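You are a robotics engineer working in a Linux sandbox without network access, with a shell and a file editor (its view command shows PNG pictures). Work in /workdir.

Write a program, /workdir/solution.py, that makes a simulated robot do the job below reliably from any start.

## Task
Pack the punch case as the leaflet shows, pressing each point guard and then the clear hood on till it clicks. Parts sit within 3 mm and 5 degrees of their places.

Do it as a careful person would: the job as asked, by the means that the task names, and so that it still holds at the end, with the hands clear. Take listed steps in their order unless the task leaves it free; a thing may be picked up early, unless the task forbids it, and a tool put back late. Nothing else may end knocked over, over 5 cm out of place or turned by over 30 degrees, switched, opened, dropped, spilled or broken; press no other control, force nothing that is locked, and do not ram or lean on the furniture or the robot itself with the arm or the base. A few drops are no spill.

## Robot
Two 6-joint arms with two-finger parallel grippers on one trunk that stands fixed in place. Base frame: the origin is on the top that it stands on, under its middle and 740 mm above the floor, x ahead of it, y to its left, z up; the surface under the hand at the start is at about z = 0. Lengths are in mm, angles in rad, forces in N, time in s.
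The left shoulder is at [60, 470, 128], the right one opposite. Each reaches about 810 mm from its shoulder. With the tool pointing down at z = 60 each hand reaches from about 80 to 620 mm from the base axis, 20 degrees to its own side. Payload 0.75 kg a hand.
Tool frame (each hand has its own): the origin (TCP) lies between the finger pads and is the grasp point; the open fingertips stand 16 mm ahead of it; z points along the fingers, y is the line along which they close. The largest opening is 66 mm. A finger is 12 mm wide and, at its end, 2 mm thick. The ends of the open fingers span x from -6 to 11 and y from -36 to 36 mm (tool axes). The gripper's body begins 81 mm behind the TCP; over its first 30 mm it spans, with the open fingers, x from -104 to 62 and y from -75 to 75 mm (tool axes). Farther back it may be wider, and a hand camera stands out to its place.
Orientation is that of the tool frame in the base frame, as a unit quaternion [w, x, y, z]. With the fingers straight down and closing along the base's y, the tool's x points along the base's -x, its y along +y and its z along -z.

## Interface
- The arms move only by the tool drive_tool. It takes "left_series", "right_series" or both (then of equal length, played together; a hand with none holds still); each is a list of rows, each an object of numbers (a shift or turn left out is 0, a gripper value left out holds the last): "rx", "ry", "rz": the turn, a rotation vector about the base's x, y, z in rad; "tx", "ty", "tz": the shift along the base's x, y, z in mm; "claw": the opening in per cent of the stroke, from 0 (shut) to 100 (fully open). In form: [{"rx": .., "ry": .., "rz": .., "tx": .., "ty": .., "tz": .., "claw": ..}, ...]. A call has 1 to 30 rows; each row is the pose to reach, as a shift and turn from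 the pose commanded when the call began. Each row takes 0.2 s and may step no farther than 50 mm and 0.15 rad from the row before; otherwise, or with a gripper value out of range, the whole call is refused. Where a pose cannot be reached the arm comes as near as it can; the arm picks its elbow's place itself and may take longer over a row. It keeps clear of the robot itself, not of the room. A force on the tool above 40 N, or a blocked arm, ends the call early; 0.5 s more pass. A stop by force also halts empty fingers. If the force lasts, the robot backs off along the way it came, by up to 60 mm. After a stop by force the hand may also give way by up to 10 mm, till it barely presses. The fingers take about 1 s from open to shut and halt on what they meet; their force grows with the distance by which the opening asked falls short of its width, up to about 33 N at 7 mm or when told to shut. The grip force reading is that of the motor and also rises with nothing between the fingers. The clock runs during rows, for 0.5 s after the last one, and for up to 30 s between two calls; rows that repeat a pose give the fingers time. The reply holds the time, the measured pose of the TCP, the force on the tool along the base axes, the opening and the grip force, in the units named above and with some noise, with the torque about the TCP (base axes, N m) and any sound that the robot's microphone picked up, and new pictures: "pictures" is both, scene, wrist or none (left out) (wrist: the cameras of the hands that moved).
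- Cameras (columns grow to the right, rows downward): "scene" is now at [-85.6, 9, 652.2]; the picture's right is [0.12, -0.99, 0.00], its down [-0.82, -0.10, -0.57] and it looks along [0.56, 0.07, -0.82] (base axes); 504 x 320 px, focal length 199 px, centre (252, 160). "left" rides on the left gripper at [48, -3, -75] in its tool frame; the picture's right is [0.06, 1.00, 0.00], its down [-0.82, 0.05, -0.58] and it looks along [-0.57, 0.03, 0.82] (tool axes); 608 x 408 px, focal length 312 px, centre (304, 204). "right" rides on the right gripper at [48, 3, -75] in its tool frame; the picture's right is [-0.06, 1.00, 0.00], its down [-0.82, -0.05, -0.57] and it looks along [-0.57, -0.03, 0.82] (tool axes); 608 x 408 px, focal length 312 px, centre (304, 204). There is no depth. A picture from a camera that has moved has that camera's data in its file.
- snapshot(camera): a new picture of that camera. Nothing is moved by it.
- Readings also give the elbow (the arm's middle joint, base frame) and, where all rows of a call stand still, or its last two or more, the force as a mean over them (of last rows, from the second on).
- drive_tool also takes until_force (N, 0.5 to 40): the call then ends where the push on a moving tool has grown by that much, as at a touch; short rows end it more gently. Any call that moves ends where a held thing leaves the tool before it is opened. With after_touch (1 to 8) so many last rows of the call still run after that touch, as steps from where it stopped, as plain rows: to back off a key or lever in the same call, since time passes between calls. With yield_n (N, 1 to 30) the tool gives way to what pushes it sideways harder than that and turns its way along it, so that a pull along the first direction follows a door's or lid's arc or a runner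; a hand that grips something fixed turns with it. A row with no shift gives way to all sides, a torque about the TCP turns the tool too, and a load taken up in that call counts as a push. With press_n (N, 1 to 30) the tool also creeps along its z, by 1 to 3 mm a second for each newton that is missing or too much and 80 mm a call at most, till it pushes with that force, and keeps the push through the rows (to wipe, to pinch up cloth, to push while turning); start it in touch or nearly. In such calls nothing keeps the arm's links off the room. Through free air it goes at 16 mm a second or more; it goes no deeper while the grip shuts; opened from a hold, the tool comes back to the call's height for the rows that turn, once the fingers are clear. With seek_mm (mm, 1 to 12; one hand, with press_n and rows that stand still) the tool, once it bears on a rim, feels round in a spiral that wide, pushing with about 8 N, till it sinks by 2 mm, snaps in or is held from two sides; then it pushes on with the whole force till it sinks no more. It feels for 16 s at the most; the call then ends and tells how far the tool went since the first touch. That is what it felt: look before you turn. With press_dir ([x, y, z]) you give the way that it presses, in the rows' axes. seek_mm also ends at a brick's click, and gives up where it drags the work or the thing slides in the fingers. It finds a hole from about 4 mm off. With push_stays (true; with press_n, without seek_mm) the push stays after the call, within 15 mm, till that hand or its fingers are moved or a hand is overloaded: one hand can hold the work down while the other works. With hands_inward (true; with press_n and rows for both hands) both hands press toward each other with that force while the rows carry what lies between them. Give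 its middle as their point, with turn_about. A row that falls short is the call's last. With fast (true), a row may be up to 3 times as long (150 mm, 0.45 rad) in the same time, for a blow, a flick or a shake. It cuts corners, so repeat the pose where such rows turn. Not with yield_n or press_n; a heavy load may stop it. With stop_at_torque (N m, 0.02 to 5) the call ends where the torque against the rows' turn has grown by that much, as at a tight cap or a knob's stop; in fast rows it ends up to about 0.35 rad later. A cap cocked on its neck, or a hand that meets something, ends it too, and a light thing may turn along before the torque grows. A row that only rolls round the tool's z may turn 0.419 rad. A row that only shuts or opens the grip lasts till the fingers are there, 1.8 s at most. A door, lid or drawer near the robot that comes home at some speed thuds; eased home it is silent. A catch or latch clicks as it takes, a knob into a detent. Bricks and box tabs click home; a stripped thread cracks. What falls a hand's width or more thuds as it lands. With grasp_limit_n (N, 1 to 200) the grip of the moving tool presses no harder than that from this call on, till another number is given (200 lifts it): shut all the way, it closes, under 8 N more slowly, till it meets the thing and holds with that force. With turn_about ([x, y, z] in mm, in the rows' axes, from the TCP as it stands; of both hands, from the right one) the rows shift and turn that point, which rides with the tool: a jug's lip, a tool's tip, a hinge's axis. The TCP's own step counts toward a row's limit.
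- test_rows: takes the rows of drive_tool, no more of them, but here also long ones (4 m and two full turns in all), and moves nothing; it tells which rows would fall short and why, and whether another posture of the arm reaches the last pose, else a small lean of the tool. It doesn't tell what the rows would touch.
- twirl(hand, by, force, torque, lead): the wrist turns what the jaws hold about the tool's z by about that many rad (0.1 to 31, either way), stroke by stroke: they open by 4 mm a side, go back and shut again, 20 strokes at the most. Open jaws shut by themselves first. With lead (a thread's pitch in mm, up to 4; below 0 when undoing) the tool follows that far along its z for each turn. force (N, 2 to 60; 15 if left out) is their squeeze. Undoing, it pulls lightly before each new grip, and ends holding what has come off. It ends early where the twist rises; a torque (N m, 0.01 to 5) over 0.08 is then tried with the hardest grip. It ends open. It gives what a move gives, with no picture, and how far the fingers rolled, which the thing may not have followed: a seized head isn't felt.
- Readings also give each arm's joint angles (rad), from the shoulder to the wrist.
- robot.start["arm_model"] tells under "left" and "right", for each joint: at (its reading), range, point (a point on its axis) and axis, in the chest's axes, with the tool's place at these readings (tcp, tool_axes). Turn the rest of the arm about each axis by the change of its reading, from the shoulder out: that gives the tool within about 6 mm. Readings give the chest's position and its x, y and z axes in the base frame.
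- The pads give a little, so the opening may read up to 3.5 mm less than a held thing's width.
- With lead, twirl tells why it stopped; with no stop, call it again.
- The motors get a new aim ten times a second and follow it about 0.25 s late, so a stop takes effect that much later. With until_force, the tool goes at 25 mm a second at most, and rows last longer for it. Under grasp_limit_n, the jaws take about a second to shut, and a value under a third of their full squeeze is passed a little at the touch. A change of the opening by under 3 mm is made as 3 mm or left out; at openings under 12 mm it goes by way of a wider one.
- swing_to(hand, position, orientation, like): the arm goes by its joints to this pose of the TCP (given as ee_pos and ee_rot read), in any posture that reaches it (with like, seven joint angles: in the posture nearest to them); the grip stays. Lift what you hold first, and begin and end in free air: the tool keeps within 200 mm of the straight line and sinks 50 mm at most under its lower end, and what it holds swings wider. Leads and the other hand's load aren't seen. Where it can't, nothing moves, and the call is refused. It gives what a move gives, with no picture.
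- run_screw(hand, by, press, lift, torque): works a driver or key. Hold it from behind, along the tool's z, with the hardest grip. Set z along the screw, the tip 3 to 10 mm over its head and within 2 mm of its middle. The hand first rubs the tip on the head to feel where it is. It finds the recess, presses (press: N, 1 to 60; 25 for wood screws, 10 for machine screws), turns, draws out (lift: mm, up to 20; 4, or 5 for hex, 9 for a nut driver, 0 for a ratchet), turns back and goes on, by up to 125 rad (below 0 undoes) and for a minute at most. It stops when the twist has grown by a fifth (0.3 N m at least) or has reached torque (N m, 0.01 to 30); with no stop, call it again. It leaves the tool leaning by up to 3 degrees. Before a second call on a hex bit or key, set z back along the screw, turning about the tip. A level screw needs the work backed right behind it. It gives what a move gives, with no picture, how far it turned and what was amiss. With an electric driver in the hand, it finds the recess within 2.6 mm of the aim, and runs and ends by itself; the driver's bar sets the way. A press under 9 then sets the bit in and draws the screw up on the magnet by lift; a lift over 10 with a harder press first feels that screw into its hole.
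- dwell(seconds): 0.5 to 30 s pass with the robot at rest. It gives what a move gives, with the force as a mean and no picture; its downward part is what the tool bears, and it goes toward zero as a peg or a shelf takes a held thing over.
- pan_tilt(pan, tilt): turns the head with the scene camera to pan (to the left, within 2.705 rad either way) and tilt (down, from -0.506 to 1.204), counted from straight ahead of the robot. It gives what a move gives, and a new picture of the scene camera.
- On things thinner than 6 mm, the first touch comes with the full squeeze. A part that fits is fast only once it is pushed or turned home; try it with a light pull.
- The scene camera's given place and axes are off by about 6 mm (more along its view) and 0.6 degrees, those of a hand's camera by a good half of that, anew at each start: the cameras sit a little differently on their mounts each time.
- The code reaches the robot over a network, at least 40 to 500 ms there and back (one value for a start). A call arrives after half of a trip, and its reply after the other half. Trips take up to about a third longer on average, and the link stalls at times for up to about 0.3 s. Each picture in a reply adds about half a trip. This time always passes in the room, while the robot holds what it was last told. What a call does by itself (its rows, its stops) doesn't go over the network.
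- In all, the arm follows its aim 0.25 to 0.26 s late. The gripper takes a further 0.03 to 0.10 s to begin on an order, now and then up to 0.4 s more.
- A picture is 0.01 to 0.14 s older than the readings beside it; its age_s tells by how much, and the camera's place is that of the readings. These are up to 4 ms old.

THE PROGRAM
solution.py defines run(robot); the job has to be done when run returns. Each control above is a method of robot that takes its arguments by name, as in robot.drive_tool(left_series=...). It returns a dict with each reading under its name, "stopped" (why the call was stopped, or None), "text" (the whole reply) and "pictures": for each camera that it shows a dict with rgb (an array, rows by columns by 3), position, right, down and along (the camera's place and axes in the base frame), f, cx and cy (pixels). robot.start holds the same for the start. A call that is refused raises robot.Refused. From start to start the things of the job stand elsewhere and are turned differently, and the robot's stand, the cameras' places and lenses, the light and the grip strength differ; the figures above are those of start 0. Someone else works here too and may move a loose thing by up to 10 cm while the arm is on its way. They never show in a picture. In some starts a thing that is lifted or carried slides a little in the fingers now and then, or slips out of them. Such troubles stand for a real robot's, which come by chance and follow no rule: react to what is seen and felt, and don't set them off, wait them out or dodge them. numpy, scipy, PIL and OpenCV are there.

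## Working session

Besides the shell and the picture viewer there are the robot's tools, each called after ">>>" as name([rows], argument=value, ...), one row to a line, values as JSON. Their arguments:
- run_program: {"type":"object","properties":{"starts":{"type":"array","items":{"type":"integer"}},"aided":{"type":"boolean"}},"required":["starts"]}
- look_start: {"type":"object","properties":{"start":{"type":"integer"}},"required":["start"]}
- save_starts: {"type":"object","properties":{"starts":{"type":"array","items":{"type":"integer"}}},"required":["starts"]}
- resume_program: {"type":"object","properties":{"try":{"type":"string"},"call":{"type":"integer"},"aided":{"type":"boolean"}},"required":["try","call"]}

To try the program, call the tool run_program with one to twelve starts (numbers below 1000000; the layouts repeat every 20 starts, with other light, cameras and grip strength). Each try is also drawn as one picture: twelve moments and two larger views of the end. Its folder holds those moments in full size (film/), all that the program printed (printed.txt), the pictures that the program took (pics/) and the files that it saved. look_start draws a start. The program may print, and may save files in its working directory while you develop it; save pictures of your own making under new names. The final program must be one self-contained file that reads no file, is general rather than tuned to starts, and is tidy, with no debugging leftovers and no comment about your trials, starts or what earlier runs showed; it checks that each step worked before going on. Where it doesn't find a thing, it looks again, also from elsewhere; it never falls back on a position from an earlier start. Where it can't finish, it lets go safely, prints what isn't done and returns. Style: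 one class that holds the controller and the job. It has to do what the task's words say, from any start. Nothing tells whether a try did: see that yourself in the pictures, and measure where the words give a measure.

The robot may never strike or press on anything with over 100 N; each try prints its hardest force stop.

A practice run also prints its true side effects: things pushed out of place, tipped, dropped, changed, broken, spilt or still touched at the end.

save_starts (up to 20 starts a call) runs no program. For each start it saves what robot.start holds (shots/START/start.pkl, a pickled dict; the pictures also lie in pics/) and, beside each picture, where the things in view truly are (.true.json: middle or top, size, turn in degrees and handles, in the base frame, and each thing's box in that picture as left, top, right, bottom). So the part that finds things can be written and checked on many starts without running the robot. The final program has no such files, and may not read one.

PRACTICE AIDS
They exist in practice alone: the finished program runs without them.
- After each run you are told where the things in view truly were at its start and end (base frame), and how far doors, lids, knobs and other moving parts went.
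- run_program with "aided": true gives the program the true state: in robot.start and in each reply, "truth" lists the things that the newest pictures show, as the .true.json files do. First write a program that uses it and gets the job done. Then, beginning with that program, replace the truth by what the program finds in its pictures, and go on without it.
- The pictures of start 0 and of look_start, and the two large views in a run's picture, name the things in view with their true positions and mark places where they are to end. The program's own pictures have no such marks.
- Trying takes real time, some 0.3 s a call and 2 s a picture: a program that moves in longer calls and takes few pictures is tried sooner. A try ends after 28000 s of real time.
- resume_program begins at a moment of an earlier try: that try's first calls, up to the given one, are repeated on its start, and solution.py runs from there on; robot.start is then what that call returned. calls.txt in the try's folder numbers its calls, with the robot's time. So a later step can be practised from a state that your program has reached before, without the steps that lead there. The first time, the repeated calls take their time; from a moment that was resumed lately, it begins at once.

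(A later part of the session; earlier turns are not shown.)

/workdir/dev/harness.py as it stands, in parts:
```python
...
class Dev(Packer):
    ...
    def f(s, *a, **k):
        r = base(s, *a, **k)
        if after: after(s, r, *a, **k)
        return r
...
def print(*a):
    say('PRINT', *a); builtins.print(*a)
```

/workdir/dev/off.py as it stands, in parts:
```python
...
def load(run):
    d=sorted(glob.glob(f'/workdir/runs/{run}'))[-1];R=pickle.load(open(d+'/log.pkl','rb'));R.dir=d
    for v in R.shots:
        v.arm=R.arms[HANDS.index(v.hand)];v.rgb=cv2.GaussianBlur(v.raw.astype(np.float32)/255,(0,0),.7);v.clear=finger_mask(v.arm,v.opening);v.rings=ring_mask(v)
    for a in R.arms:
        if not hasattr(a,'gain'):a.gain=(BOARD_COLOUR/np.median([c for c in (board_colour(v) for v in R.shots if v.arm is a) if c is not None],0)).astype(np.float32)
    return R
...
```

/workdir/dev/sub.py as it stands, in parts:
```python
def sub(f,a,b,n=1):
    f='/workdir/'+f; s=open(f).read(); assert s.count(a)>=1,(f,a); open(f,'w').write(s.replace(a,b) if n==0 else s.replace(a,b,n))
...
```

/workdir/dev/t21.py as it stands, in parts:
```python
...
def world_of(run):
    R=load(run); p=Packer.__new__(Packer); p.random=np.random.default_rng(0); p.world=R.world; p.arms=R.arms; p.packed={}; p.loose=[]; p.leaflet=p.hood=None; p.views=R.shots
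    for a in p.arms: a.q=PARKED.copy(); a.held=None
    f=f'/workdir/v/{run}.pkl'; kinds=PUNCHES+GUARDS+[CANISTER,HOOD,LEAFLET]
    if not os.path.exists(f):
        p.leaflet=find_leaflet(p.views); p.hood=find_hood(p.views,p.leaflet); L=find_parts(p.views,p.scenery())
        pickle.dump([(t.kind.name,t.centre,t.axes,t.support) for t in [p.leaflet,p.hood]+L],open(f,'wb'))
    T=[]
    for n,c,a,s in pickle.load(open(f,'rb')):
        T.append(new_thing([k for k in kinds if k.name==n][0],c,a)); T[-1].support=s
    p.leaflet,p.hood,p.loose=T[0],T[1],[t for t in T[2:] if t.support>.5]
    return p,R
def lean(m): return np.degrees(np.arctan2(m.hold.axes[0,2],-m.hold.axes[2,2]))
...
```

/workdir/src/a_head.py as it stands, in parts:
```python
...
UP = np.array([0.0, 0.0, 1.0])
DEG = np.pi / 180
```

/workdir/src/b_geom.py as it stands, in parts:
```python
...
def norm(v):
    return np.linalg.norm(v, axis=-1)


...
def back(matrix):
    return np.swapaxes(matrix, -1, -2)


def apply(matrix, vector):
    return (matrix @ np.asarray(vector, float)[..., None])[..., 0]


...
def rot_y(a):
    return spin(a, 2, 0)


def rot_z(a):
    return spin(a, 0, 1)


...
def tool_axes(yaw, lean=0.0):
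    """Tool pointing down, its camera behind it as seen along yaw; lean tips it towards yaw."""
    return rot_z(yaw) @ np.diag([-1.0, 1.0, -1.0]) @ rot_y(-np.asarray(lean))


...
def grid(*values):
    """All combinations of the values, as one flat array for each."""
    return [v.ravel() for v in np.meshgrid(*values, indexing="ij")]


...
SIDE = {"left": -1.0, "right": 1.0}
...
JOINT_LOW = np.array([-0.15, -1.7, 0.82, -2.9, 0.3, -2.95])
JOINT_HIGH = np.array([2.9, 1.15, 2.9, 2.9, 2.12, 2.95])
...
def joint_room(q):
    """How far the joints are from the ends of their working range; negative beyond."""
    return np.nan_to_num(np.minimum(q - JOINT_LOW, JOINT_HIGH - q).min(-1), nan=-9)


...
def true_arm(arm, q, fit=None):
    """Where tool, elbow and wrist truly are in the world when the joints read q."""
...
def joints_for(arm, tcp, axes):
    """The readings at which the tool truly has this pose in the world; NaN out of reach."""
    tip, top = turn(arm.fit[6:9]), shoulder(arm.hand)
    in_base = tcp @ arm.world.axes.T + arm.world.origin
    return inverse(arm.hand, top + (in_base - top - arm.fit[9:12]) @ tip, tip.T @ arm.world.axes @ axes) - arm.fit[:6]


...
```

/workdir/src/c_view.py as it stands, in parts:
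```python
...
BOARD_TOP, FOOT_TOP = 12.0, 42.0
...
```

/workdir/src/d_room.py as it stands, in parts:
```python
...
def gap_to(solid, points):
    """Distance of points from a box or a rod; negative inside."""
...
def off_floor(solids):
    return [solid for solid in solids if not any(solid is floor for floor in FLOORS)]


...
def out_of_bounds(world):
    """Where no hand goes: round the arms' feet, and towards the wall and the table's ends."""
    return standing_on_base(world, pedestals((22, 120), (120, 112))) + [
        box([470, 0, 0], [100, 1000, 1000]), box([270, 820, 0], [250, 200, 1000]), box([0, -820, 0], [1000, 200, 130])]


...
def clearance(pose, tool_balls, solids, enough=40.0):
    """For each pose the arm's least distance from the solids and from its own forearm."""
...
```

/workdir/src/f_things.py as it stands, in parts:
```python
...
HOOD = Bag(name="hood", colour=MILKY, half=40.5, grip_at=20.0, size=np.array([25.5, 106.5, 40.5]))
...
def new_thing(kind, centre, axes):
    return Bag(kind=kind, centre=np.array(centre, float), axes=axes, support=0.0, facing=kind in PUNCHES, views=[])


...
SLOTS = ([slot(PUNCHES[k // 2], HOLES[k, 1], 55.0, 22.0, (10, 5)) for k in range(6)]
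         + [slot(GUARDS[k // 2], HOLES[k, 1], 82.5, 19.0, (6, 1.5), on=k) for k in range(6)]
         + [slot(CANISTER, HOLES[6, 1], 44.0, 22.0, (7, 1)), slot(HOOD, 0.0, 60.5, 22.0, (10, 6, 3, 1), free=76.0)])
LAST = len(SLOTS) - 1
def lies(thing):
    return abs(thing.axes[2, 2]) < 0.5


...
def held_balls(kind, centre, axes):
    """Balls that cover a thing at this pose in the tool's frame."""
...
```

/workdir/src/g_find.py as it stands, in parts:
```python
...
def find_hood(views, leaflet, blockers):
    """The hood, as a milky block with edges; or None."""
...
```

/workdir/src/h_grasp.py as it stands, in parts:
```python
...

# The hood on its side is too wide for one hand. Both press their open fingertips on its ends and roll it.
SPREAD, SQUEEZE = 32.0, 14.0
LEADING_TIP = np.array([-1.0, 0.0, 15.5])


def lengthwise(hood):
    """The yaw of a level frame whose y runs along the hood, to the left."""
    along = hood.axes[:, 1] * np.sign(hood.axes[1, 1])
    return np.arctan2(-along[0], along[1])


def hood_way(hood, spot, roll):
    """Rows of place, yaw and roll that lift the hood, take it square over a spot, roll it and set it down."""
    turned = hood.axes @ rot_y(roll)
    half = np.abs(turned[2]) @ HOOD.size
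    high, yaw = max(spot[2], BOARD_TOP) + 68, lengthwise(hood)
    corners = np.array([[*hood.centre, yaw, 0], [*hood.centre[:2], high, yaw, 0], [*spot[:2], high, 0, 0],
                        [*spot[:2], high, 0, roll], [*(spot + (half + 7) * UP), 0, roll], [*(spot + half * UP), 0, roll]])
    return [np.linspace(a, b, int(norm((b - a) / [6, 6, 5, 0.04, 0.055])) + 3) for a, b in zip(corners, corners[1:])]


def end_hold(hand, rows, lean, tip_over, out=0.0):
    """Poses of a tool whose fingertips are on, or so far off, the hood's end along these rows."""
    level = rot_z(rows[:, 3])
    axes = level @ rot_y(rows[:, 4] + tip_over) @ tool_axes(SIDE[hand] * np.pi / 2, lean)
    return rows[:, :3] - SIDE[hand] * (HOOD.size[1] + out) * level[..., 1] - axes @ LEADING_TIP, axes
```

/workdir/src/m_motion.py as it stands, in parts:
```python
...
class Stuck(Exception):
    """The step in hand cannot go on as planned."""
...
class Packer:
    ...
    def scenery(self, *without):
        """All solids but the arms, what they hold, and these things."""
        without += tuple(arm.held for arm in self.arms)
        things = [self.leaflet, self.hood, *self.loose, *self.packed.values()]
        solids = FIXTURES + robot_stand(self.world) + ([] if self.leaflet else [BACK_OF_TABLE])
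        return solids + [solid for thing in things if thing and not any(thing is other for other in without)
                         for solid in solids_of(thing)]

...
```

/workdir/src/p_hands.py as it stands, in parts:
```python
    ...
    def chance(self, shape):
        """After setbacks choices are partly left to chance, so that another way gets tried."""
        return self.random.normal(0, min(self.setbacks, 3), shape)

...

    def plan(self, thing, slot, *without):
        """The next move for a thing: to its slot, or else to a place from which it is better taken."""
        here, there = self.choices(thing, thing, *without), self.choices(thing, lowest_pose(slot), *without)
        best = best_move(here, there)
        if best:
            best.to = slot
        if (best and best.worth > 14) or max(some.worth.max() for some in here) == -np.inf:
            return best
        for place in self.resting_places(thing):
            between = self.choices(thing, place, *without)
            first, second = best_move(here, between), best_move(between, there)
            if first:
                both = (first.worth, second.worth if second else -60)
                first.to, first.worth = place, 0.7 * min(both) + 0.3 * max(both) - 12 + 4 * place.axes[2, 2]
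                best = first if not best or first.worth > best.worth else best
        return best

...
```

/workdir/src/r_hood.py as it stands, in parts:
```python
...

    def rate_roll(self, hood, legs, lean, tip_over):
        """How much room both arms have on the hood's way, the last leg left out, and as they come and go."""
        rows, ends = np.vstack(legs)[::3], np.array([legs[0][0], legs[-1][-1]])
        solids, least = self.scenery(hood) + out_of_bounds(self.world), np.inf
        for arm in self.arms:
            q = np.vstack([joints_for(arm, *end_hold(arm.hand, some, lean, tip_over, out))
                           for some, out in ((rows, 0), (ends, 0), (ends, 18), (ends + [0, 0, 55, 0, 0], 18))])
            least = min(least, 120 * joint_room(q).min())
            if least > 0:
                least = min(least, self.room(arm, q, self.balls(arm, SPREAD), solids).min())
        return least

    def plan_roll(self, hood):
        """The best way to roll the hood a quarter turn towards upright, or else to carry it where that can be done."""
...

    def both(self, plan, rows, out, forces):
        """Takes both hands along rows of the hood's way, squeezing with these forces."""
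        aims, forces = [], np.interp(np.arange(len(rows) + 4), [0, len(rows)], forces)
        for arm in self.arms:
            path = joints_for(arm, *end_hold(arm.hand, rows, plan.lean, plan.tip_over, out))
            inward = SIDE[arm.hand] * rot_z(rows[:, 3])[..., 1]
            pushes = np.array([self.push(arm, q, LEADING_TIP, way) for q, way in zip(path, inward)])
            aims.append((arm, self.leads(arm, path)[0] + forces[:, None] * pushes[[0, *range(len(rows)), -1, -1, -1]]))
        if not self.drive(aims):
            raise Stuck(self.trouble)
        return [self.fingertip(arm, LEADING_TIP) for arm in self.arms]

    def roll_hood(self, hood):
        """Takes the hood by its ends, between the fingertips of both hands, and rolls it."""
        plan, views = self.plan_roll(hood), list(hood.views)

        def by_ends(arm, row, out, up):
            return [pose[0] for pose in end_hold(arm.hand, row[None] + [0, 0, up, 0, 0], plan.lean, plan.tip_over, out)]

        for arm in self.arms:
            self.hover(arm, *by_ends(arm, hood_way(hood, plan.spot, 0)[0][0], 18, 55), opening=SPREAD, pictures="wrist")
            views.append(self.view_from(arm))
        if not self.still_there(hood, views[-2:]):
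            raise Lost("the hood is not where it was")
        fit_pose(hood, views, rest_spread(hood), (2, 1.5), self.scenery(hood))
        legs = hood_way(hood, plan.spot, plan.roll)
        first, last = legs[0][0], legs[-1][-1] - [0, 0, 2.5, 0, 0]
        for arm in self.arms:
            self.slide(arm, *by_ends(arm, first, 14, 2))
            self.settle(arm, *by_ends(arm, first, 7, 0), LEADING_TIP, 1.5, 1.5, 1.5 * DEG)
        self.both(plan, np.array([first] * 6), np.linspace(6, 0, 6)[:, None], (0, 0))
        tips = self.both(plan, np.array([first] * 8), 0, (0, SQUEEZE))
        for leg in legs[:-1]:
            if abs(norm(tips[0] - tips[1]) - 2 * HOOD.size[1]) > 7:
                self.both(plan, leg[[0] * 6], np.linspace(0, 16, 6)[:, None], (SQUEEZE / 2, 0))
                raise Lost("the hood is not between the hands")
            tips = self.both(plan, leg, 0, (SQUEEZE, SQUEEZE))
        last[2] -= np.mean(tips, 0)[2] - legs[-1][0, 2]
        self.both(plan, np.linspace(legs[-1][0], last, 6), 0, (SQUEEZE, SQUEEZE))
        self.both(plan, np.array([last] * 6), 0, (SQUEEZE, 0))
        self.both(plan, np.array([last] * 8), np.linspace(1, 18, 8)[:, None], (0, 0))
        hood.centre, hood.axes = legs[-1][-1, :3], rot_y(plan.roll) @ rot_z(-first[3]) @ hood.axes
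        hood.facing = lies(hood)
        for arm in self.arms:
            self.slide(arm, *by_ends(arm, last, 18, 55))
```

```bash
cd /workdir/dev; python3 - <<'E'
import re
s=open('t21.py').read()
s=s.replace("p.packed={};","p.packed={}; p.setbacks=0; p.done=set();").replace("find_hood(p.views,p.leaflet)","find_hood(p.views,p.leaflet,p.scenery())")
open('t21.py','w').write(s)
E
cat > t45.py <<'E'
from t21 import *
for run in sys.argv[1:]:
    p,R=world_of(run); h=p.hood; print(run,'foot',p.world.origin,'hood',h.centre,h.axes[:,2],np.degrees(lengthwise(h)))
    p.loose=[]; p.packed={k:new_thing(s.kind,s.centre,s.axes) for k,s in enumerate(SLOTS[:LAST])}
    if lies(h):
        for flip in (0,1):
            h.axes=h.axes@rot_y(np.pi*flip); t=time.time()
            try:
                r=p.plan_roll(h); print('  ',h.axes[:,2],'w%.1f'%r.worth,r.spot,np.degrees([r.roll,r.lean,r.tip_over]),'%.1fs'%(time.time()-t))
            except Stuck as e: print('  ',h.axes[:,2],e)
    for nm,hh in (('asis',h),('up',new_thing(HOOD,[90,0,52.5],np.eye(3))),('down',new_thing(HOOD,[90,0,52.5],rot_y(np.pi)))):
        if lies(hh): continue
        p.hood=hh; t=time.time()
        if nm=='down':
            try: r=p.plan_roll(hh); print('  down','w%.1f'%r.worth,r.spot,np.degrees([r.roll,r.lean,r.tip_over]),'%.1fs'%(time.time()-t))
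            except Stuck as e: print('  down',e)
            continue
        if hh.axes[2,2]<0: hh.axes=hh.axes@rot_y(np.pi)
        m=p.plan(hh,SLOTS[LAST]); print('  ',nm,m and '%s w%.0f l%.0f %s'%(m.arm.hand[0],m.worth,lean(m),m.to is SLOTS[LAST]),'%.1fs'%(time.time()-t))
E
python3 t45.py 010_start1 010_start9 010_start15 011_start0 011_start3 011_start8 011_start11 011_start13 011_start14 011_start18; grep -E "^---|hood|foot" ../truth.txt | cut -c1-110 | paste - - - | sed 's/  */ /g' | cut -c1-230
```

```text
010_start1 foot [188.95  22.74  -0.  ] hood [105.12  -0.4   51.56] [-0.01  0.    1.  ] 0.08226262370766514
   asis l w35 l-12 True 0.1s
   up r w35 l-12 True 0.1s
  down w4.0 [85.  0. 12.] [ 0. 45.  0.] 1.4s
010_start9 foot [188.04  10.33  -0.  ] hood [89.22 79.49 36.93] [ 1.   -0.03 -0.  ] -1.6528656107355124
   [ 1.   -0.03 -0.  ] w3.0 [100.   0.  12.] [ 0. 35.  0.] 1.3s
   [-1.    0.03  0.  ] w3.0 [100.   0.  12.] [ 0. 35.  0.] 1.2s
   up r w35 l-12 True 0.1s
  down w4.0 [85.  0. 12.] [ 0. 45.  0.] 1.3s
010_start15 foot [332.61  -7.16   0.  ] hood [122.48 -57.8   37.22] [ 0.98 -0.18  0.  ] -10.350565960733654
   [ 0.98 -0.18  0.  ] w1.0 [100.   0.  12.] [  0.  45. -15.] 0.9s
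   [-0.98  0.18 -0.  ] w1.0 [100.   0.  12.] [  0.  45. -15.] 1.3s
   up l w32 l-24 True 0.1s
  down w4.0 [85.  0. 12.] [ 0. 45.  0.] 1.6s
011_start0 foot [296.7   9.   -0. ] hood [106.12   0.19  51.81] [ 0. -0.  1.] -0.5845839847558159
   asis l w33 l-24 True 0.1s
   up l w34 l-24 True 0.1s
  down w4.0 [85.  0. 12.] [ 0. 45.  0.] 1.5s
011_start3 foot [294.89  66.77   0.  ] hood [105.29   0.15  51.46] [ 0. -0.  1.] 0.005461524149106838
   asis l w35 l-12 True 0.1s
   up l w35 l-12 True 0.0s
  down w4.0 [85.  0. 12.] [ 0. 45.  0.] 1.6s
011_start8 foot [288.12   8.75   0.  ] hood [104.03   0.28  52.28] [ 0. -0.  1.] 0.056479271610747804
   asis l w34 l-24 True 0.0s
   up l w34 l-24 True 0.0s
  down w4.0 [85.  0. 12.] [ 0. 45.  0.] 1.7s
011_start11 foot [294.18   8.4   -0.  ] hood [ 87.3  107.57  36.11] [ 1.   -0.02 -0.01] -1.3512464554169876
   [ 1.   -0.02 -0.01] w3.4 [100. -30.  12.] [-90.  45.  45.] 1.4s
   [-1.    0.02  0.01] w0.1 [100.   0.  12.] [ 0. 35. 15.] 1.4s
   up l w34 l-24 True 0.1s
  down w4.0 [85.  0. 12.] [ 0. 45.  0.] 1.6s
011_start13 foot [179.5  14.3  -0. ] hood [105.01  -0.22  51.85] [ 0. -0.  1.] -0.1335068684122569
   asis r w35 l-12 True 0.1s
   up r w35 l-12 True 0.1s
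  down w4.0 [85.  0. 12.] [ 0. 45.  0.] 1.3s
011_start14 foot [286.21   6.57   0.  ] hood [105.4  -54.91  37.41] [ 0.99 -0.16 -0.  ] -9.108136748903283
   [ 0.99 -0.16 -0.  ] w4.0 [100.   0.  12.] [ 0. 45.  0.] 1.2s
   [-0.99  0.16  0.  ] w4.0 [100.   0.  12.] [ 0. 45.  0.] 1.4s
   up l w34 l-24 True 0.1s
  down w4.0 [85.  0. 12.] [ 0. 45.  0.] 1.6s
011_start18 foot [286.8   12.04   0.  ] hood [105.19  -0.05  51.67] [-0.  0.  1.] 0.05751711879245381
   asis l w33 l-24 True 0.1s
   up l w34 l-24 True 0.1s
  down w4.0 [85.  0. 12.] [ 0. 45.  0.] 1.6s
--- 0	 case foot [290.0, 10.0, 27.0] [220.0, 58.0, 30.0] yaw -90.0 tilt 0 [12.0, 42.0] 	 clear case hood [395.0, 10.0, 53.0] [213.0, 51.0, 81.0] yaw -90.0 tilt 0 [12.0, 93.0] 
--- 1	 case foot [190.0, 10.0, 27.0] [220.0, 58.0, 30.0] yaw -90.0 tilt 0 [12.0, 42.0] 	 clear case hood [295.0, 10.0, 53.0] [213.0, 51.0, 81.0] yaw -90.0 tilt 0 [12.0, 93.0] 
--- 2	 case foot [290.0, 10.0, 27.0] [220.0, 58.0, 30.0] yaw -90.0 tilt 0 [12.0, 42.0] 	 clear case hood [395.0, 10.0, 53.0] [213.0, 51.0, 81.0] yaw -90.0 tilt 0 [12.0, 93.0] 
--- 3	 case foot [290.0, 60.0, 27.0] [220.0, 58.0, 30.0] yaw -90.0 tilt 0 [12.0, 42.0] 	 clear case hood [395.0, 60.0, 53.0] [213.0, 51.0, 81.0] yaw -90.0 tilt 0 [12.0, 93.0] 
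--- 4	 case foot [190.0, 10.0, 27.0] [220.0, 58.0, 30.0] yaw -90.0 tilt 0 [12.0, 42.0] 	 clear case hood [295.0, 10.0, 53.0] [213.0, 51.0, 81.0] yaw -90.0 tilt 0 [12.0, 93.0] 
--- 5	 case foot [290.0, 10.0, 27.0] [220.0, 58.0, 30.0] yaw -90.0 tilt 0 [12.0, 42.0] 	 clear case hood [412.0, 34.0, 38.0] [213.0, 51.0, 81.0] yaw 94.0 tilt 90 [12.0, 63.0] 
--- 6	 case foot [190.0, -40.0, 27.0] [220.0, 58.0, 30.0] yaw -90.0 tilt 0 [12.0, 42.0] 	 clear case hood [323.0, 178.0, 38.0] [213.0, 51.0, 81.0] yaw 93.0 tilt 90 [12.0, 63.0] 
--- 7	 case foot [290.0, 10.0, 27.0] [220.0, 58.0, 30.0] yaw -90.0 tilt 0 [12.0, 42.0] 	 clear case hood [423.0, 128.0, 38.0] [213.0, 51.0, 81.0] yaw -98.0 tilt 90 [12.0, 63.0] 
--- 8	 case foot [290.0, 10.0, 27.0] [220.0, 58.0, 30.0] yaw -90.0 tilt 0 [12.0, 42.0] 	 clear case hood [395.0, 10.0, 53.0] [213.0, 51.0, 81.0] yaw -90.0 tilt 0 [12.0, 93.0] 
--- 9	 case foot [190.0, 10.0, 27.0] [220.0, 58.0, 30.0] yaw -90.0 tilt 0 [12.0, 42.0] 	 clear case hood [279.0, 88.0, 38.0] [213.0, 51.0, 81.0] yaw -92.0 tilt 90 [12.0, 63.0] 
--- 10	 case foot [290.0, -40.0, 27.0] [220.0, 58.0, 30.0] yaw -90.0 tilt 0 [12.0, 42.0] 	 clear case hood [395.0, -40.0, 53.0] [213.0, 51.0, 81.0] yaw -90.0 tilt 0 [12.0, 93.0] 
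--- 11	 case foot [290.0, 10.0, 27.0] [220.0, 58.0, 30.0] yaw -90.0 tilt 0 [12.0, 42.0] 	 clear case hood [377.0, 117.0, 38.0] [213.0, 51.0, 81.0] yaw -91.0 tilt 90 [12.0, 63.0] 
--- 12	 case foot [190.0, -40.0, 27.0] [220.0, 58.0, 30.0] yaw -90.0 tilt 0 [12.0, 42.0] 	 clear case hood [295.0, -40.0, 53.0] [213.0, 51.0, 81.0] yaw -90.0 tilt 0 [12.0, 93.0] 
--- 13	 case foot [190.0, 10.0, 27.0] [220.0, 58.0, 30.0] yaw -90.0 tilt 0 [12.0, 42.0] 	 clear case hood [295.0, 10.0, 53.0] [213.0, 51.0, 81.0] yaw -90.0 tilt 0 [12.0, 93.0] 
--- 14	 case foot [290.0, 10.0, 27.0] [220.0, 58.0, 30.0] yaw -90.0 tilt 0 [12.0, 42.0] 	 clear case hood [395.0, -46.0, 38.0] [213.0, 51.0, 81.0] yaw -99.0 tilt 90 [12.0, 63.0] 
--- 15	 case foot [340.0, 10.0, 27.0] [220.0, 58.0, 30.0] yaw -90.0 tilt 0 [12.0, 42.0] 	 clear case hood [462.0, -49.0, 38.0] [213.0, 51.0, 81.0] yaw 80.0 tilt 90 [12.0, 63.0] 
--- 16	 case foot [290.0, -40.0, 27.0] [220.0, 58.0, 30.0] yaw -90.0 tilt 0 [12.0, 42.0] 	 clear case hood [395.0, -40.0, 53.0] [213.0, 51.0, 81.0] yaw -90.0 tilt 0 [12.0, 93.0] 
--- 17	 case foot [290.0, -40.0, 27.0] [220.0, 58.0, 30.0] yaw -90.0 tilt 0 [12.0, 42.0] 	 clear case hood [414.0, 36.0, 38.0] [213.0, 51.0, 81.0] yaw 94.0 tilt 90 [12.0, 63.0] 
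--- 18	 case foot [290.0, 10.0, 27.0] [220.0, 58.0, 30.0] yaw -90.0 tilt 0 [12.0, 42.0] 	 clear case hood [395.0, 10.0, 53.0] [213.0, 51.0, 81.0] yaw -90.0 tilt 0 [12.0, 93.0] 
--- 19	 case foot [340.0, -40.0, 27.0] [220.0, 58.0, 30.0] yaw -90.0 tilt 0 [12.0, 42.0] 	 clear case hood [476.0, 2.0, 38.0] [213.0, 51.0, 81.0] yaw -91.0 tilt 90 [12.0, 63.0] 
```

```bash
cd /workdir/dev; cat > t46.py <<'E'
from t21 import *
run=sys.argv[1]
p,R=world_of(run); print(run,'foot',p.world.origin,'leaflet',p.leaflet.centre)
p.loose=[]; p.packed={k:new_thing(s.kind,s.centre,s.axes) for k,s in enumerate(SLOTS[:LAST])}
hood=p.hood=new_thing(HOOD,[100,0,37.5],rot_y(np.pi/2))
level, others = rot_z(lengthwise(hood)), off_floor(p.scenery(hood))
balls=held_balls(HOOD, np.zeros(3), level.T @ hood.axes)
solids=p.scenery(hood)+out_of_bounds(p.world)
for roll in (-np.pi/2,np.pi/2):
  for x in (70,85,100):
    legs=hood_way(hood,np.array([x,0,12.]),roll); rows=np.vstack(legs[2:])[::3]
    middles = rows[:, None, :3] + balls[:, :3] @ back(rot_z(rows[:, 3]) @ rot_y(rows[:, 4]))
    room = min((gap_to(solid, middles) - balls[:, 3]).min() for solid in others)
    print('roll',np.degrees(roll),'x',x,'room %.1f'%room)
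    for lean in (25,35,45,55):
        out=''
        for mid in (-45,-30,-15,0,15,30,45):
            rows, ends = np.vstack(legs)[::3], np.array([legs[0][0], legs[-1][-1]])
            J=[];C=[]
            for arm in p.arms:
                q = np.vstack([joints_for(arm, *end_hold(arm.hand, some, lean*DEG, mid*DEG-roll/2, o)) for some, o in ((rows, 0), (ends, 0), (ends, 18), (ends + [0, 0, 55, 0, 0], 18))])
                m=np.nan_to_num(np.minimum(q-JOINT_LOW,JOINT_HIGH-q),nan=-9).min(0); J.append((m.min(),m.argmin()))
                ok=joint_room(q)>-1
                cs=[clearance(true_arm(arm,q[ok]),p.balls(arm,SPREAD),[s]).min() for s in solids] if ok.any() else [-99]
                C.append((min(cs),np.argmin(cs)))
            out+=' | j%5.2f(%d) c%4.0f(%2d)'%(*min(J),*min(C))
        print('  lean',lean,out)
for k,s in enumerate(solids): print(k,s.centre.round(),s.half,end='; ') if k<16 or k>32 else 0
E
python3 t46.py 011_start14
```

```text
011_start14 foot [286.21   6.57   0.  ] leaflet [265.93  20.17 135.82]
roll -90.0 x 70 room 8.1
  lean 25  | j-0.02(4) c -28( 0) | j-0.04(4) c -20( 2) | j-0.03(4) c   2( 2) | j-0.02(4) c -13(13) | j-0.10(4) c -44(13) | j-0.22(2) c -59(13) | j-0.52(2) c -57(13)
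  lean 35  | j-0.24(4) c -29( 0) | j-0.30(4) c -21( 2) | j-0.23(4) c  -3( 2) | j-0.24(4) c -11(13) | j-0.23(4) c -34(13) | j 0.07(1) c -44(13) | j-0.06(1) c -54(13)
  lean 45  | j-0.22(3) c -29( 0) | j-0.23(3) c -22( 1) | j-0.23(3) c -10( 2) | j-0.11(5) c  -9(13) | j-0.16(5) c -26(13) | j 0.16(4) c -44(13) | j 0.07(1) c -44(13)
  lean 55  | j-0.21(5) c -29( 0) | j-0.09(5) c -22( 1) | j-0.13(5) c -17( 2) | j-0.21(5) c  -5(13) | j-0.25(5) c -21(13) | j 0.26(1) c -43(13) | j 0.18(1) c -44(13)
roll -90.0 x 85 room 21.9
  lean 25  | j-0.04(4) c -29( 0) | j-0.05(4) c -20( 2) | j-0.06(4) c   2( 2) | j-0.04(4) c -13(13) | j-0.10(4) c -44(13) | j-0.22(2) c -59(13) | j-0.52(2) c -54(13)
  lean 35  | j-0.22(4) c -29( 0) | j-0.28(4) c -21( 2) | j-0.25(4) c  -3( 2) | j-0.22(4) c -11(13) | j-0.20(4) c -34(13) | j 0.07(1) c -44(13) | j-0.06(1) c -54(13)
  lean 45  | j-0.23(3) c -29( 0) | j-0.25(3) c -22( 1) | j-0.23(3) c -10( 2) | j-0.03(5) c  -9(13) | j-0.09(5) c -26(13) | j 0.18(1) c -44(13) | j 0.07(1) c -44( 0)
  lean 55  | j-0.21(5) c -29( 0) | j-0.13(5) c -22( 1) | j-0.08(5) c -17( 2) | j-0.21(5) c  -5(13) | j-0.24(5) c -21(13) | j 0.26(1) c -43(13) | j 0.18(1) c -44(13)
roll -90.0 x 100 room 36.5
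  lean 25  | j-0.07(4) c -28( 0) | j-0.06(4) c -21( 2) | j-0.06(4) c   2( 2) | j-0.07(4) c -13(13) | j-0.10(4) c -44(13) | j-0.22(2) c -61(13) | j-0.52(2) c -55(13)
  lean 35  | j-0.26(4) c -29( 0) | j-0.20(4) c -21( 2) | j-0.25(4) c  -3( 2) | j-0.26(4) c -11(13) | j-0.17(4) c -34(13) | j 0.07(1) c -44(13) | j-0.06(1) c -54(13)
  lean 45  | j-0.24(3) c -29( 0) | j-0.25(3) c -22( 1) | j-0.20(3) c -10( 2) | j-0.05(5) c  -9(13) | j-0.02(5) c -26(13) | j 0.18(1) c -44(13) | j 0.07(1) c -44(13)
  lean 55  | j-0.05(5) c -28( 0) | j-0.17(5) c -23( 1) | j-0.18(5) c -17( 2) | j-0.05(5) c  -5(13) | j-0.20(5) c -21(13) | j 0.26(1) c -43(13) | j 0.18(1) c -44(13)
roll 90.0 x 70 room 8.1
  lean 25  | j-0.03(4) c -44( 0) | j-0.02(4) c -19( 0) | j-0.04(4) c -13( 2) | j-0.05(4) c  10( 1) | j-0.15(4) c -14(13) | j 0.06(4) c -51(13) | j-0.05(1) c -62(13)
  lean 35  | j-0.23(4) c -44( 0) | j-0.24(4) c -21( 0) | j-0.30(4) c -18( 2) | j-0.23(4) c   8( 2) | j-0.18(4) c  -0(13) | j 0.11(4) c -37(13) | j 0.08(1) c -44(13)
  lean 45  | j-0.24(3) c -43( 0) | j-0.22(3) c -25( 0) | j-0.23(3) c -19( 2) | j-0.02(4) c  -1( 2) | j-0.15(5) c   2( 1) | j 0.18(4) c -27(13) | j 0.19(1) c -44(13)
  lean 55  | j-0.13(5) c -44( 0) | j-0.21(5) c -28( 0) | j-0.09(5) c -22( 1) | j-0.13(5) c -11( 2) | j-0.20(5) c  -7( 1) | j 0.28(5) c -21( 1) | j 0.28(1) c -39(13)
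roll 90.0 x 85 room 21.9
  lean 25  | j-0.06(4) c -44( 0) | j-0.04(4) c -19( 0) | j-0.05(4) c -13( 2) | j-0.06(4) c   8(13) | j-0.15(4) c -27(13) | j-0.03(2) c -60(13) | j-0.16(2) c -57(13)
  lean 35  | j-0.25(4) c -44( 0) | j-0.22(4) c -21( 0) | j-0.28(4) c -18( 2) | j-0.25(4) c   8( 2) | j-0.18(4) c -13(13) | j 0.11(4) c -43(13) | j 0.03(1) c -44(13)
  lean 45  | j-0.24(3) c -43( 0) | j-0.23(3) c -25( 0) | j-0.23(3) c -19( 2) | j-0.00(4) c  -1( 2) | j-0.15(5) c  -5(13) | j 0.19(4) c -40(13) | j 0.15(1) c -43(13)
  lean 55  | j-0.08(5) c -44( 0) | j-0.21(5) c -28( 0) | j-0.13(5) c -22( 1) | j-0.08(5) c -11( 2) | j-0.20(5) c  -3( 1) | j 0.28(5) c -33(13) | j 0.25(1) c -44(13)
roll 90.0 x 100 room 36.5
  lean 25  | j-0.06(4) c -44( 0) | j-0.06(4) c -19( 0) | j-0.07(4) c -13( 2) | j-0.06(4) c  -5(13) | j-0.15(4) c -36(13) | j-0.21(2) c -61(13) | j-0.43(2) c -61(13)
  lean 35  | j-0.20(4) c -44( 0) | j-0.25(4) c -21( 0) | j-0.26(4) c -18( 2) | j-0.20(4) c  -3(13) | j-0.18(4) c -26(13) | j 0.10(1) c -44(13) | j-0.02(1) c -56(13)
  lean 45  | j-0.25(3) c -43( 0) | j-0.23(3) c -25( 0) | j-0.20(3) c -19( 2) | j 0.00(4) c  -1( 2) | j-0.15(5) c -18(13) | j 0.19(4) c -44(13) | j 0.11(1) c -44(13)
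  lean 55  | j-0.17(5) c -44( 0) | j-0.18(5) c -28( 0) | j-0.05(5) c -22( 1) | j-0.17(5) c -11( 2) | j-0.20(5) c -13(13) | j 0.28(5) c -41(13) | j 0.21(1) c -44(13)
0 [  0.   0. -50.] [1000. 1000.   50.]; 1 [20.  0.  6.] [130. 290.   6.]; 2 [  0. 205.  17.] [44. 66.  5.]; 3 [ 0.  0. 27.] [ 21.5 102.5  15. ]; 4 [ 0.  0. 16.] [ 29. 110.   4.]; 5 [ 0.  0. 14.] [37.5 67.   2.5]; 6 [ 0.  0. 14.] [ 17.5 118.5   2.5]; 7 [-286.   -7.   55.] [50. 55.]; 8 [-329.   -7.  380.] [ 36.   273.32]; 9 [-226.  463.   11.] [105.  11.]; 10 [-226.  463.   85.] [66. 85.]; 11 [-226. -477.   11.] [105.  11.]; 12 [-226. -477.   85.] [66. 85.]; 13 [282.  20. 126.] [ 20. 212. 157.]; 14 [ 0. 87. 76.] [ 4. 16.]; 15 [ 0. 87. 39.] [ 7.  20.5]; 33 [-226.  463.   11.] [120.  11.]; 34 [-226.  463.   60.] [112.  60.]; 35 [-226. -477.   11.] [120.  11.]; 36 [-226. -477.   60.] [112.  60.]; 37 [470.   0.   0.] [ 100. 1000. 1000.]; 38 [270. 820.   0.] [ 250.  200. 1000.]; 39 [   0. -820.    0.] [1000.  200.  130.]; 
```

```bash
cd /workdir/dev; cat > t47.py <<'E'
from t21 import *
st=pickle.load(open('/workdir/shots/0/start.pkl','rb'))
print([j['range'] for j in st['arm_model']['left']['joints']] if 'joints' in st['arm_model']['left'] else st['arm_model']['left'])
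for run in ('011_start14','010_start9'):
  p,R=world_of(run)
  for L in (20,45,65):
    for ph in (-60,-40,-20,0,20,40,60):
        rows=np.array([[95,0,65,0,-ph*DEG]])
        print(run[-2:],L,ph,*[joints_for(a,*end_hold(a.hand,rows,L*DEG,0))[0] for a in p.arms[:1]])
E
python3 t47.py
```

```text
{'at': [0.88296, 0.16685, 0.0, 1.34792, -0.00052, 1.63886, 0.88191], 'range': [[-3.05433, 3.05433], [-1.81514, 1.22173], [0.0, 0.0], [0.03491, 3.10669], [-3.05433, 3.05433], [-1.8326, 2.19911], [-3.05433, 3.05433]], 'point': [[60.0, 470.0, -48.0], [60.0, 470.0, 0.0], [60.0, 470.0, 0.0], [128.9, 386.1, 286.0], [255.7, 231.8, 297.2], [319.1, 154.7, 302.8], [318.3, 155.7, 198.0]], 'axis': [[0.0, 0.0, -1.0], [0.7726, 0.6349, 0.0], [0.0, 0.0, 0.0], [0.7726, 0.6349, 0.0], [-0.6339, 0.7714, -0.0559], [0.7726, 0.6349, 0.0005], [0.0073, -0.0097, 0.9999]], 'slides': [False, False, False, False, False, False, False], 'tcp': [317.7, 156.6, 103.0], 'tool_axes': [[-1.0, 0.0001, 0.0065], [0.0002, 1.0, 0.0097], [-0.0065, 0.0097, -0.9999]]}
14 20 -60 [ 0.51  0.98  0.86  0.85  1.97 -0.76]
14 20 -40 [ 0.56  0.74  1.13  0.64  1.67 -0.93]
14 20 -20 [ 0.62  0.52  1.4   0.48  1.32 -1.01]
14 20 0 [ 0.72  0.34  1.66  0.31  0.93 -0.99]
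14 20 20 [ 0.84  0.21  1.9  -0.04  0.54 -0.75]
14 20 40 [ 0.97  0.18  2.1  -1.13  0.34  0.27]
14 20 60 [ 1.08  0.26  2.23 -2.01  0.66  1.1 ]
14 45 -60 [ 0.42  0.75  1.41  1.09  1.59 -1.01]
14 45 -40 [ 0.45  0.58  1.56  1.01  1.35 -1.22]
14 45 -20 [ 0.49  0.43  1.74  0.98  1.07 -1.45]
14 45 0 [ 0.56  0.29  1.93  1.04  0.75 -1.73]
14 45 20 [ 0.64  0.2   2.12  1.38  0.43 -2.25]
14 45 40 [0.73 0.18 2.27 2.45 0.36 2.79]
14 45 60 [0.81 0.25 2.38 3.06 0.69 2.02]
14 65 -60 [ 0.38  0.65  1.75  1.41  1.41 -1.27]
14 65 -40 [ 0.4   0.55  1.84  1.4   1.25 -1.57]
14 65 -20 [ 0.42  0.46  1.94  1.45  1.09 -1.91]
14 65 0 [ 0.46  0.38  2.06  1.59  0.94 -2.32]
14 65 20 [ 0.5   0.34  2.17  1.84  0.85 -2.83]
14 65 40 [0.54 0.34 2.27 2.15 0.87 2.89]
14 65 60 [0.57 0.39 2.33 2.41 1.01 2.36]
t9 20 -60 [ 0.58  0.66  1.49  0.93  1.7  -0.98]
t9 20 -40 [ 0.64  0.46  1.63  0.78  1.43 -1.04]
t9 20 -20 [ 0.73  0.27  1.81  0.63  1.12 -1.02]
t9 20 0 [ 0.87  0.11  1.98  0.39  0.78 -0.89]
t9 20 20 [ 1.04  0.02  2.15 -0.15  0.49 -0.41]
t9 20 40 [ 1.22  0.03  2.28 -1.14  0.5   0.55]
t9 20 60 [ 1.38  0.16  2.37 -1.66  0.84  1.07]
t9 45 -60 [ 0.48  0.51  1.88  1.26  1.43 -1.23]
t9 45 -40 [ 0.53  0.35  1.99  1.21  1.19 -1.4 ]
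t9 45 -20 [ 0.6   0.19  2.12  1.21  0.91 -1.59]
t9 45 0 [ 0.7   0.06  2.26  1.31  0.59 -1.85]
t9 45 20 [ 0.83 -0.01  2.41  1.86  0.28 -2.54]
t9 45 40 [ 0.98  0.    2.53 -3.06  0.38  2.27]
t9 45 60 [ 1.12  0.13  2.6  -2.71  0.81  1.81]
t9 65 -60 [ 0.45  0.46  2.16  1.62  1.34 -1.53]
t9 65 -40 [ 0.48  0.35  2.23  1.65  1.17 -1.81]
t9 65 -20 [ 0.52  0.26  2.31  1.74  1.02 -2.15]
t9 65 0 [ 0.58  0.18  2.41  1.94  0.88 -2.57]
t9 65 20 [ 0.65  0.15  2.5   2.24  0.83 -3.1 ]
t9 65 40 [0.73 0.18 2.58 2.58 0.91 2.63]
t9 65 60 [0.8  0.27 2.62 2.82 1.12 2.14]
```

```bash
cd /workdir/dev; cat > t48.py <<'E'
from t21 import *
p,R=world_of('011_start14')
p.loose=[]; p.packed={k:new_thing(s.kind,s.centre,s.axes) for k,s in enumerate(SLOTS[:LAST])}
p.leaflet.centre[1]=0
for a in p.arms: a.fit=np.zeros(18)
p.world.axes=np.eye(3)
SP=22
def rate(x,y,sgn,R,L,ph0,a,b):
    # lying start; roll sgn*R; pinch offset a towards the closed side, b upward
    off=np.array([-sgn*a,0,b]); r=np.r_[0,0,np.linspace(0,sgn*R,9),sgn*R]; 
    half=lambda r: abs(np.cos(r))*25.5+abs(np.sin(r))*40.5
    z=12+np.r_[25.5,45,[62]*9,half(R)]
    c=np.c_[x+0*z,y+0*z,z]+apply(rot_y(r),off)
    rows=np.c_[c,0*z,r]; ends=rows[[0,-1]]
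    J=[];C=[]
    for arm in p.arms:
        q=np.vstack([joints_for(arm,*end_hold(arm.hand,some,L,ph0,o)) for some,o in ((rows,0),(ends,14),(ends+[0,0,55,0,0],14))])
        j=joint_room(q).min(); J.append(j)
        if j<0: return j*100-20,j,-99
        C.append(clearance(true_arm(arm,q),p.balls(arm,SP),solids).min())
    return min(120*min(J),min(C)),min(J),min(C)
for fx,fy in ((190,10),(190,-40),(290,10),(340,-40)):
  p.world.origin=np.array([fx,fy,0.]); p.hood=None; solids=p.scenery()+out_of_bounds(p.world)
  for sgn in (-1,1):
    for Rr in (90,80,72):
      out=''
      for x in (-72,80,100):
        best=max((rate(x,y,sgn,Rr*DEG,L*DEG,(mid-sgn*Rr/2)*DEG,10,4)+(y,L,mid) for y in (-30,0,30) for L in (24,32,55,68) for mid in range(-20,41,6)))
        out+=' | x%4d %5.1f j%5.2f c%4.0f y%3d L%d m%3d'%(x,*best)
      print(fx,fy,sgn,Rr,out,flush=True)
E
time python3 t48.py
```

```text
190 10 -1 90  | x -72  12.5 j 0.10 c  14 y  0 L32 m-14 | x  80  10.6 j 0.13 c  11 y  0 L24 m-14 | x 100   3.0 j 0.09 c   3 y  0 L24 m-20
190 10 -1 80  | x -72  12.2 j 0.10 c  15 y  0 L32 m-14 | x  80  14.7 j 0.12 c  15 y  0 L24 m -8 | x 100  11.0 j 0.09 c  17 y  0 L24 m-20
190 10 -1 72  | x -72  12.4 j 0.11 c  12 y  0 L32 m  4 | x  80  15.5 j 0.13 c  16 y  0 L24 m -8 | x 100  11.2 j 0.09 c  22 y  0 L24 m-20
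190 10 1 90  | x -72  13.4 j 0.11 c  17 y  0 L32 m -2 | x  80   8.7 j 0.12 c   9 y  0 L24 m  4 | x 100   4.7 j 0.10 c   5 y  0 L24 m -8
190 10 1 80  | x -72  14.0 j 0.12 c  16 y  0 L32 m-14 | x  80  11.4 j 0.09 c  12 y  0 L24 m  4 | x 100  12.2 j 0.10 c  14 y  0 L24 m -8
190 10 1 72  | x -72  14.1 j 0.29 c  14 y  0 L24 m 10 | x  80  11.2 j 0.12 c  11 y  0 L24 m -2 | x 100  13.1 j 0.11 c  16 y  0 L24 m -8
190 -40 -1 90  | x -72   2.4 j 0.09 c   2 y 30 L32 m-20 | x  80  10.6 j 0.11 c  11 y  0 L24 m-14 | x 100   3.0 j 0.06 c   3 y  0 L24 m-20
190 -40 -1 80  | x -72   6.6 j 0.29 c   7 y 30 L24 m-20 | x  80  11.9 j 0.10 c  14 y  0 L24 m-14 | x 100   7.0 j 0.06 c  10 y  0 L24 m-14
190 -40 -1 72  | x -72  11.1 j 0.11 c  11 y  0 L32 m  4 | x  80  14.7 j 0.12 c  15 y 30 L24 m -2 | x 100   7.2 j 0.06 c  22 y  0 L24 m-20
190 -40 1 90  | x -72  11.2 j 0.12 c  11 y 30 L32 m-14 | x  80   8.7 j 0.09 c   9 y  0 L24 m  4 | x 100   4.7 j 0.06 c   5 y  0 L24 m -8
190 -40 1 80  | x -72  14.0 j 0.12 c  16 y 30 L32 m-14 | x  80  10.2 j 0.10 c  10 y  0 L24 m -2 | x 100   8.4 j 0.07 c  14 y  0 L24 m -8
190 -40 1 72  | x -72  13.2 j 0.11 c  16 y 30 L32 m-14 | x  80  11.1 j 0.09 c  11 y  0 L24 m -2 | x 100   8.7 j 0.07 c  16 y  0 L24 m -8
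290 10 -1 90  | x -72  14.8 j 0.20 c  15 y  0 L24 m-20 | x  80   0.4 j 0.00 c   3 y  0 L24 m-20 | x 100  -4.2 j 0.01 c  -4 y 30 L55 m -8
290 10 -1 80  | x -72  16.3 j 0.20 c  16 y  0 L24 m-20 | x  80   0.4 j 0.00 c  14 y  0 L24 m-14 | x 100 -17.9 j 0.15 c -18 y-30 L55 m 16
290 10 -1 72  | x -72  16.9 j 0.19 c  17 y  0 L24 m-20 | x  80   4.9 j 0.04 c   5 y 30 L55 m 10 | x 100  -8.2 j 0.07 c  -8 y-30 L68 m 16
290 10 1 90  | x -72  15.3 j 0.20 c  15 y  0 L24 m-14 | x  80   1.0 j 0.01 c   5 y  0 L24 m -8 | x 100 -21.0 j-0.01 c -99 y-30 L55 m -8
290 10 1 80  | x -72  17.4 j 0.21 c  17 y  0 L24 m -8 | x  80   5.1 j 0.14 c   5 y 30 L55 m 22 | x 100   0.3 j 0.00 c   0 y  0 L55 m 16
290 10 1 72  | x -72  18.1 j 0.20 c  18 y  0 L24 m -2 | x  80  13.2 j 0.29 c  13 y-30 L55 m 22 | x 100   5.5 j 0.13 c   5 y 30 L55 m 16
340 -40 -1 90  | x -72  12.3 j 0.11 c  12 y  0 L24 m-14 | x  80 -12.1 j 0.02 c -12 y 30 L55 m 16 | x 100 -20.8 j-0.01 c -99 y-30 L55 m -2
340 -40 -1 80  | x -72  12.4 j 0.10 c  15 y  0 L24 m-14 | x  80   1.4 j 0.01 c   2 y 30 L55 m 10 | x 100   0.1 j 0.00 c   5 y 30 L55 m-14
340 -40 -1 72  | x -72  12.5 j 0.10 c  14 y  0 L24 m -8 | x  80   5.1 j 0.18 c   5 y 30 L55 m 10 | x 100  -2.5 j 0.01 c  -2 y-30 L68 m 10
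340 -40 1 90  | x -72  13.6 j 0.11 c  14 y  0 L24 m -2 | x  80  -9.9 j 0.12 c -10 y 30 L55 m 22 | x 100 -15.5 j 0.00 c -16 y 30 L68 m 22
340 -40 1 80  | x -72  16.8 j 0.14 c  17 y 30 L24 m-14 | x  80  10.4 j 0.09 c  13 y 30 L55 m 16 | x 100   0.7 j 0.14 c   1 y 30 L55 m 16
340 -40 1 72  | x -72  16.3 j 0.14 c  17 y 30 L24 m-14 | x  80  16.8 j 0.18 c  17 y-30 L55 m 16 | x 100   8.6 j 0.07 c  10 y 30 L55 m 10
real	0m45.778s
user	0m45.306s
sys	0m0.064s
```

```bash
cd /workdir/dev; cat sub.py; python3 - <<'E'
from sub import *
s=open('../src/h_grasp.py').read()
i=s.index("# The hood on its side is too wide")
s=s[:i]+'''# The hood on its side is too wide for one hand. Both press their open fingertips on its ends and roll it.
SPREAD, SQUEEZE = 24.0, 9.0
LEADING_TIP = np.array([-1.0, 0.0, 15.5])
ROLLING_SPOTS = np.stack(grid((-85.0, 82.0), (0.0, -30.0, 30.0), [BOARD_TOP]), -1)


def lengthwise(hood):
    """The yaw of a level frame whose y runs along the hood, to the left."""
    along = hood.axes[:, 1] * np.sign(hood.axes[1, 1])
    return np.arctan2(-along[0], along[1])


def rolled_onto(hood, spot, roll):
    """The hood as it rests square on a spot after a roll about its length."""
    axes = rot_y(roll) @ rot_z(-lengthwise(hood)) @ hood.axes
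    return new_thing(HOOD, spot + np.abs(axes[2]) @ HOOD.size * UP, axes)


def hood_way(hood, spot, roll):
    """Legs of rows (place, yaw, roll) that lift the hood, take it square over a spot, roll it and set it down."""
    end, yaw, low = rolled_onto(hood, spot, roll).centre, lengthwise(hood), spot[2] + 64
    high = low + 76 * (spot[0] * hood.centre[0] < 0)
    corners = np.array([[*hood.centre, yaw, 0], [*hood.centre[:2], high, yaw, 0], [*spot[:2], high, 0, 0],
                        [*spot[:2], low, 0, 0], [*spot[:2], low, 0, roll], [*(end + 7 * UP), 0, roll], [*end, 0, roll]])
    return [np.linspace(a, b, int(norm((b - a) / [7, 7, 6, 0.04, 0.04])) + 3)
            for a, b in zip(corners, corners[1:]) if (a != b).any()]


def end_hold(hand, rows, lean, tip_over, out=0.0):
    """Poses of a tool whose fingertips are on, or so far off, the hood's end along these rows."""
    level = rot_z(rows[:, 3])
    axes = level @ rot_y(rows[:, 4] + tip_over) @ tool_axes(SIDE[hand] * np.pi / 2, lean)
    middle = rows[:, :3] + apply(level @ rot_y(rows[:, 4]), 4 * UP)
    return middle - SIDE[hand] * (HOOD.size[1] + out) * level[..., 1] - axes @ LEADING_TIP, axes
'''
open('../src/h_grasp.py','w').write(s)
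s=open('../src/r_hood.py').read()
i=s.index("    def rate_roll"); j=s.index("    def both")
s=s[:i]+'''    def best_pinch(self, hood, spot, roll):
        """The lean and tip of the two hands that leave the most room to take the hood to a spot with this roll."""
        legs, solids = hood_way(hood, spot, roll), self.scenery(self.hood) + out_of_bounds(self.world)
        rows, ends = np.vstack(legs)[::3], np.array([legs[0][0], legs[-1][-1]])
        balls, late = held_balls(HOOD, np.zeros(3), rot_z(-lengthwise(hood)) @ hood.axes), np.vstack(legs[1:])[::3]
        middles = late[:, None, :3] + balls[:, :3] @ back(rot_z(late[:, 3]) @ rot_y(late[:, 4]))
        room = min((gap_to(solid, middles) - balls[:, 3]).min() for solid in off_floor(solids)) + 12
        best = Bag(worth=-np.inf)
        for lean, middle in zip(*grid(np.array([32, 24, 45]) * DEG, np.array([0, -7, -14, -21, 7, 14]) * DEG)):
            tip_over, cost = middle - roll / 2, 3 * abs(middle) + 6 * abs(lean - 32 * DEG) - self.chance(())
            q = [np.vstack([joints_for(arm, *end_hold(arm.hand, some, lean, tip_over, out)) for some, out in
                            ((rows, 0), (ends, 0), (ends, 15), (ends + [0, 0, 55, 0, 0], 15))]) for arm in self.arms]
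            least = min(room, 16, 120 * joint_room(np.array(q)).min())
            for arm, path in zip(self.arms, q):
                if least > max(3, best.worth + cost) and room > 11:
                    least = min(least, self.room(arm, path, self.balls(arm, SPREAD), solids).min())
            if least > max(3, best.worth + cost) and room > 11:
                best = Bag(worth=least - cost, spot=spot, roll=roll, lean=lean, tip_over=tip_over)
        return best

    def plan_roll(self, hood):
        """The best way to roll the hood a quarter turn towards upright, or first to carry it where that can be done."""
        along = hood.axes[:, 2] @ rot_z(lengthwise(hood))[:, 0]
        plans = []
        for spot in ROLLING_SPOTS:
            onward = self.plan(rolled_onto(new_thing(HOOD, spot, np.eye(3)), spot, 0), SLOTS[LAST], hood, direct=True)
            for roll in ([-np.sign(along) * np.pi / 2] if lies(hood) else [np.pi / 2, -np.pi / 2]) if onward else ():
                plans.append(self.best_pinch(hood, spot, roll))
                if norm((hood.centre - spot)[:2]) > 25:
                    plans.append(self.best_pinch(hood, spot, 0.0))
                    later = self.best_pinch(rolled_onto(hood, spot, 0), spot, roll)
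                    plans[-1].worth = min(plans[-1].worth + 3, later.worth) - 4
        best = max(plans, key=lambda plan: plan.worth, default=None)
        if not best or best.worth == -np.inf:
            raise Stuck("no room to take the hood by its ends")
        return best

'''+s[j:]
s=s.replace("hood_way(hood, plan.spot, 0)[0][0], 18, 55)","hood_way(hood, plan.spot, 0)[0][0], 15, 55)").replace("by_ends(arm, first, 14, 2)","by_ends(arm, first, 12, 2)").replace("np.linspace(1, 18, 8)","np.linspace(1, 15, 8)").replace("by_ends(arm, last, 18, 55)","by_ends(arm, last, 15, 55)")
s=s.replace("""        hood.centre, hood.axes = legs[-1][-1, :3], rot_y(plan.roll) @ rot_z(-first[3]) @ hood.axes
        hood.facing = lies(hood)
""","""        self.hood = rolled_onto(hood, plan.spot, plan.roll)
        self.hood.facing = lies(self.hood)
""")
open('../src/r_hood.py','w').write(s)
sub('o_stock.py','zzzz','zzzz') if 0 else 0
s=open('../src/p_hands.py').read()+''
s2=open('../src/o_stock.py').read()
print('def plan(' in s, 'def plan(' in s2)
E
```

```text
def sub(f,a,b,n=1):
    f='/workdir/'+f; s=open(f).read(); assert s.count(a)>=1,(f,a); open(f,'w').write(s.replace(a,b) if n==0 else s.replace(a,b,n))
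def between(f,a,z,b):
    """replace from marker a up to (not including) marker z"""
    f='/workdir/'+f; s=open(f).read(); i=s.index(a); j=s.index(z,i) if z else len(s); open(f,'w').write(s[:i]+b+s[j:])
True False
```

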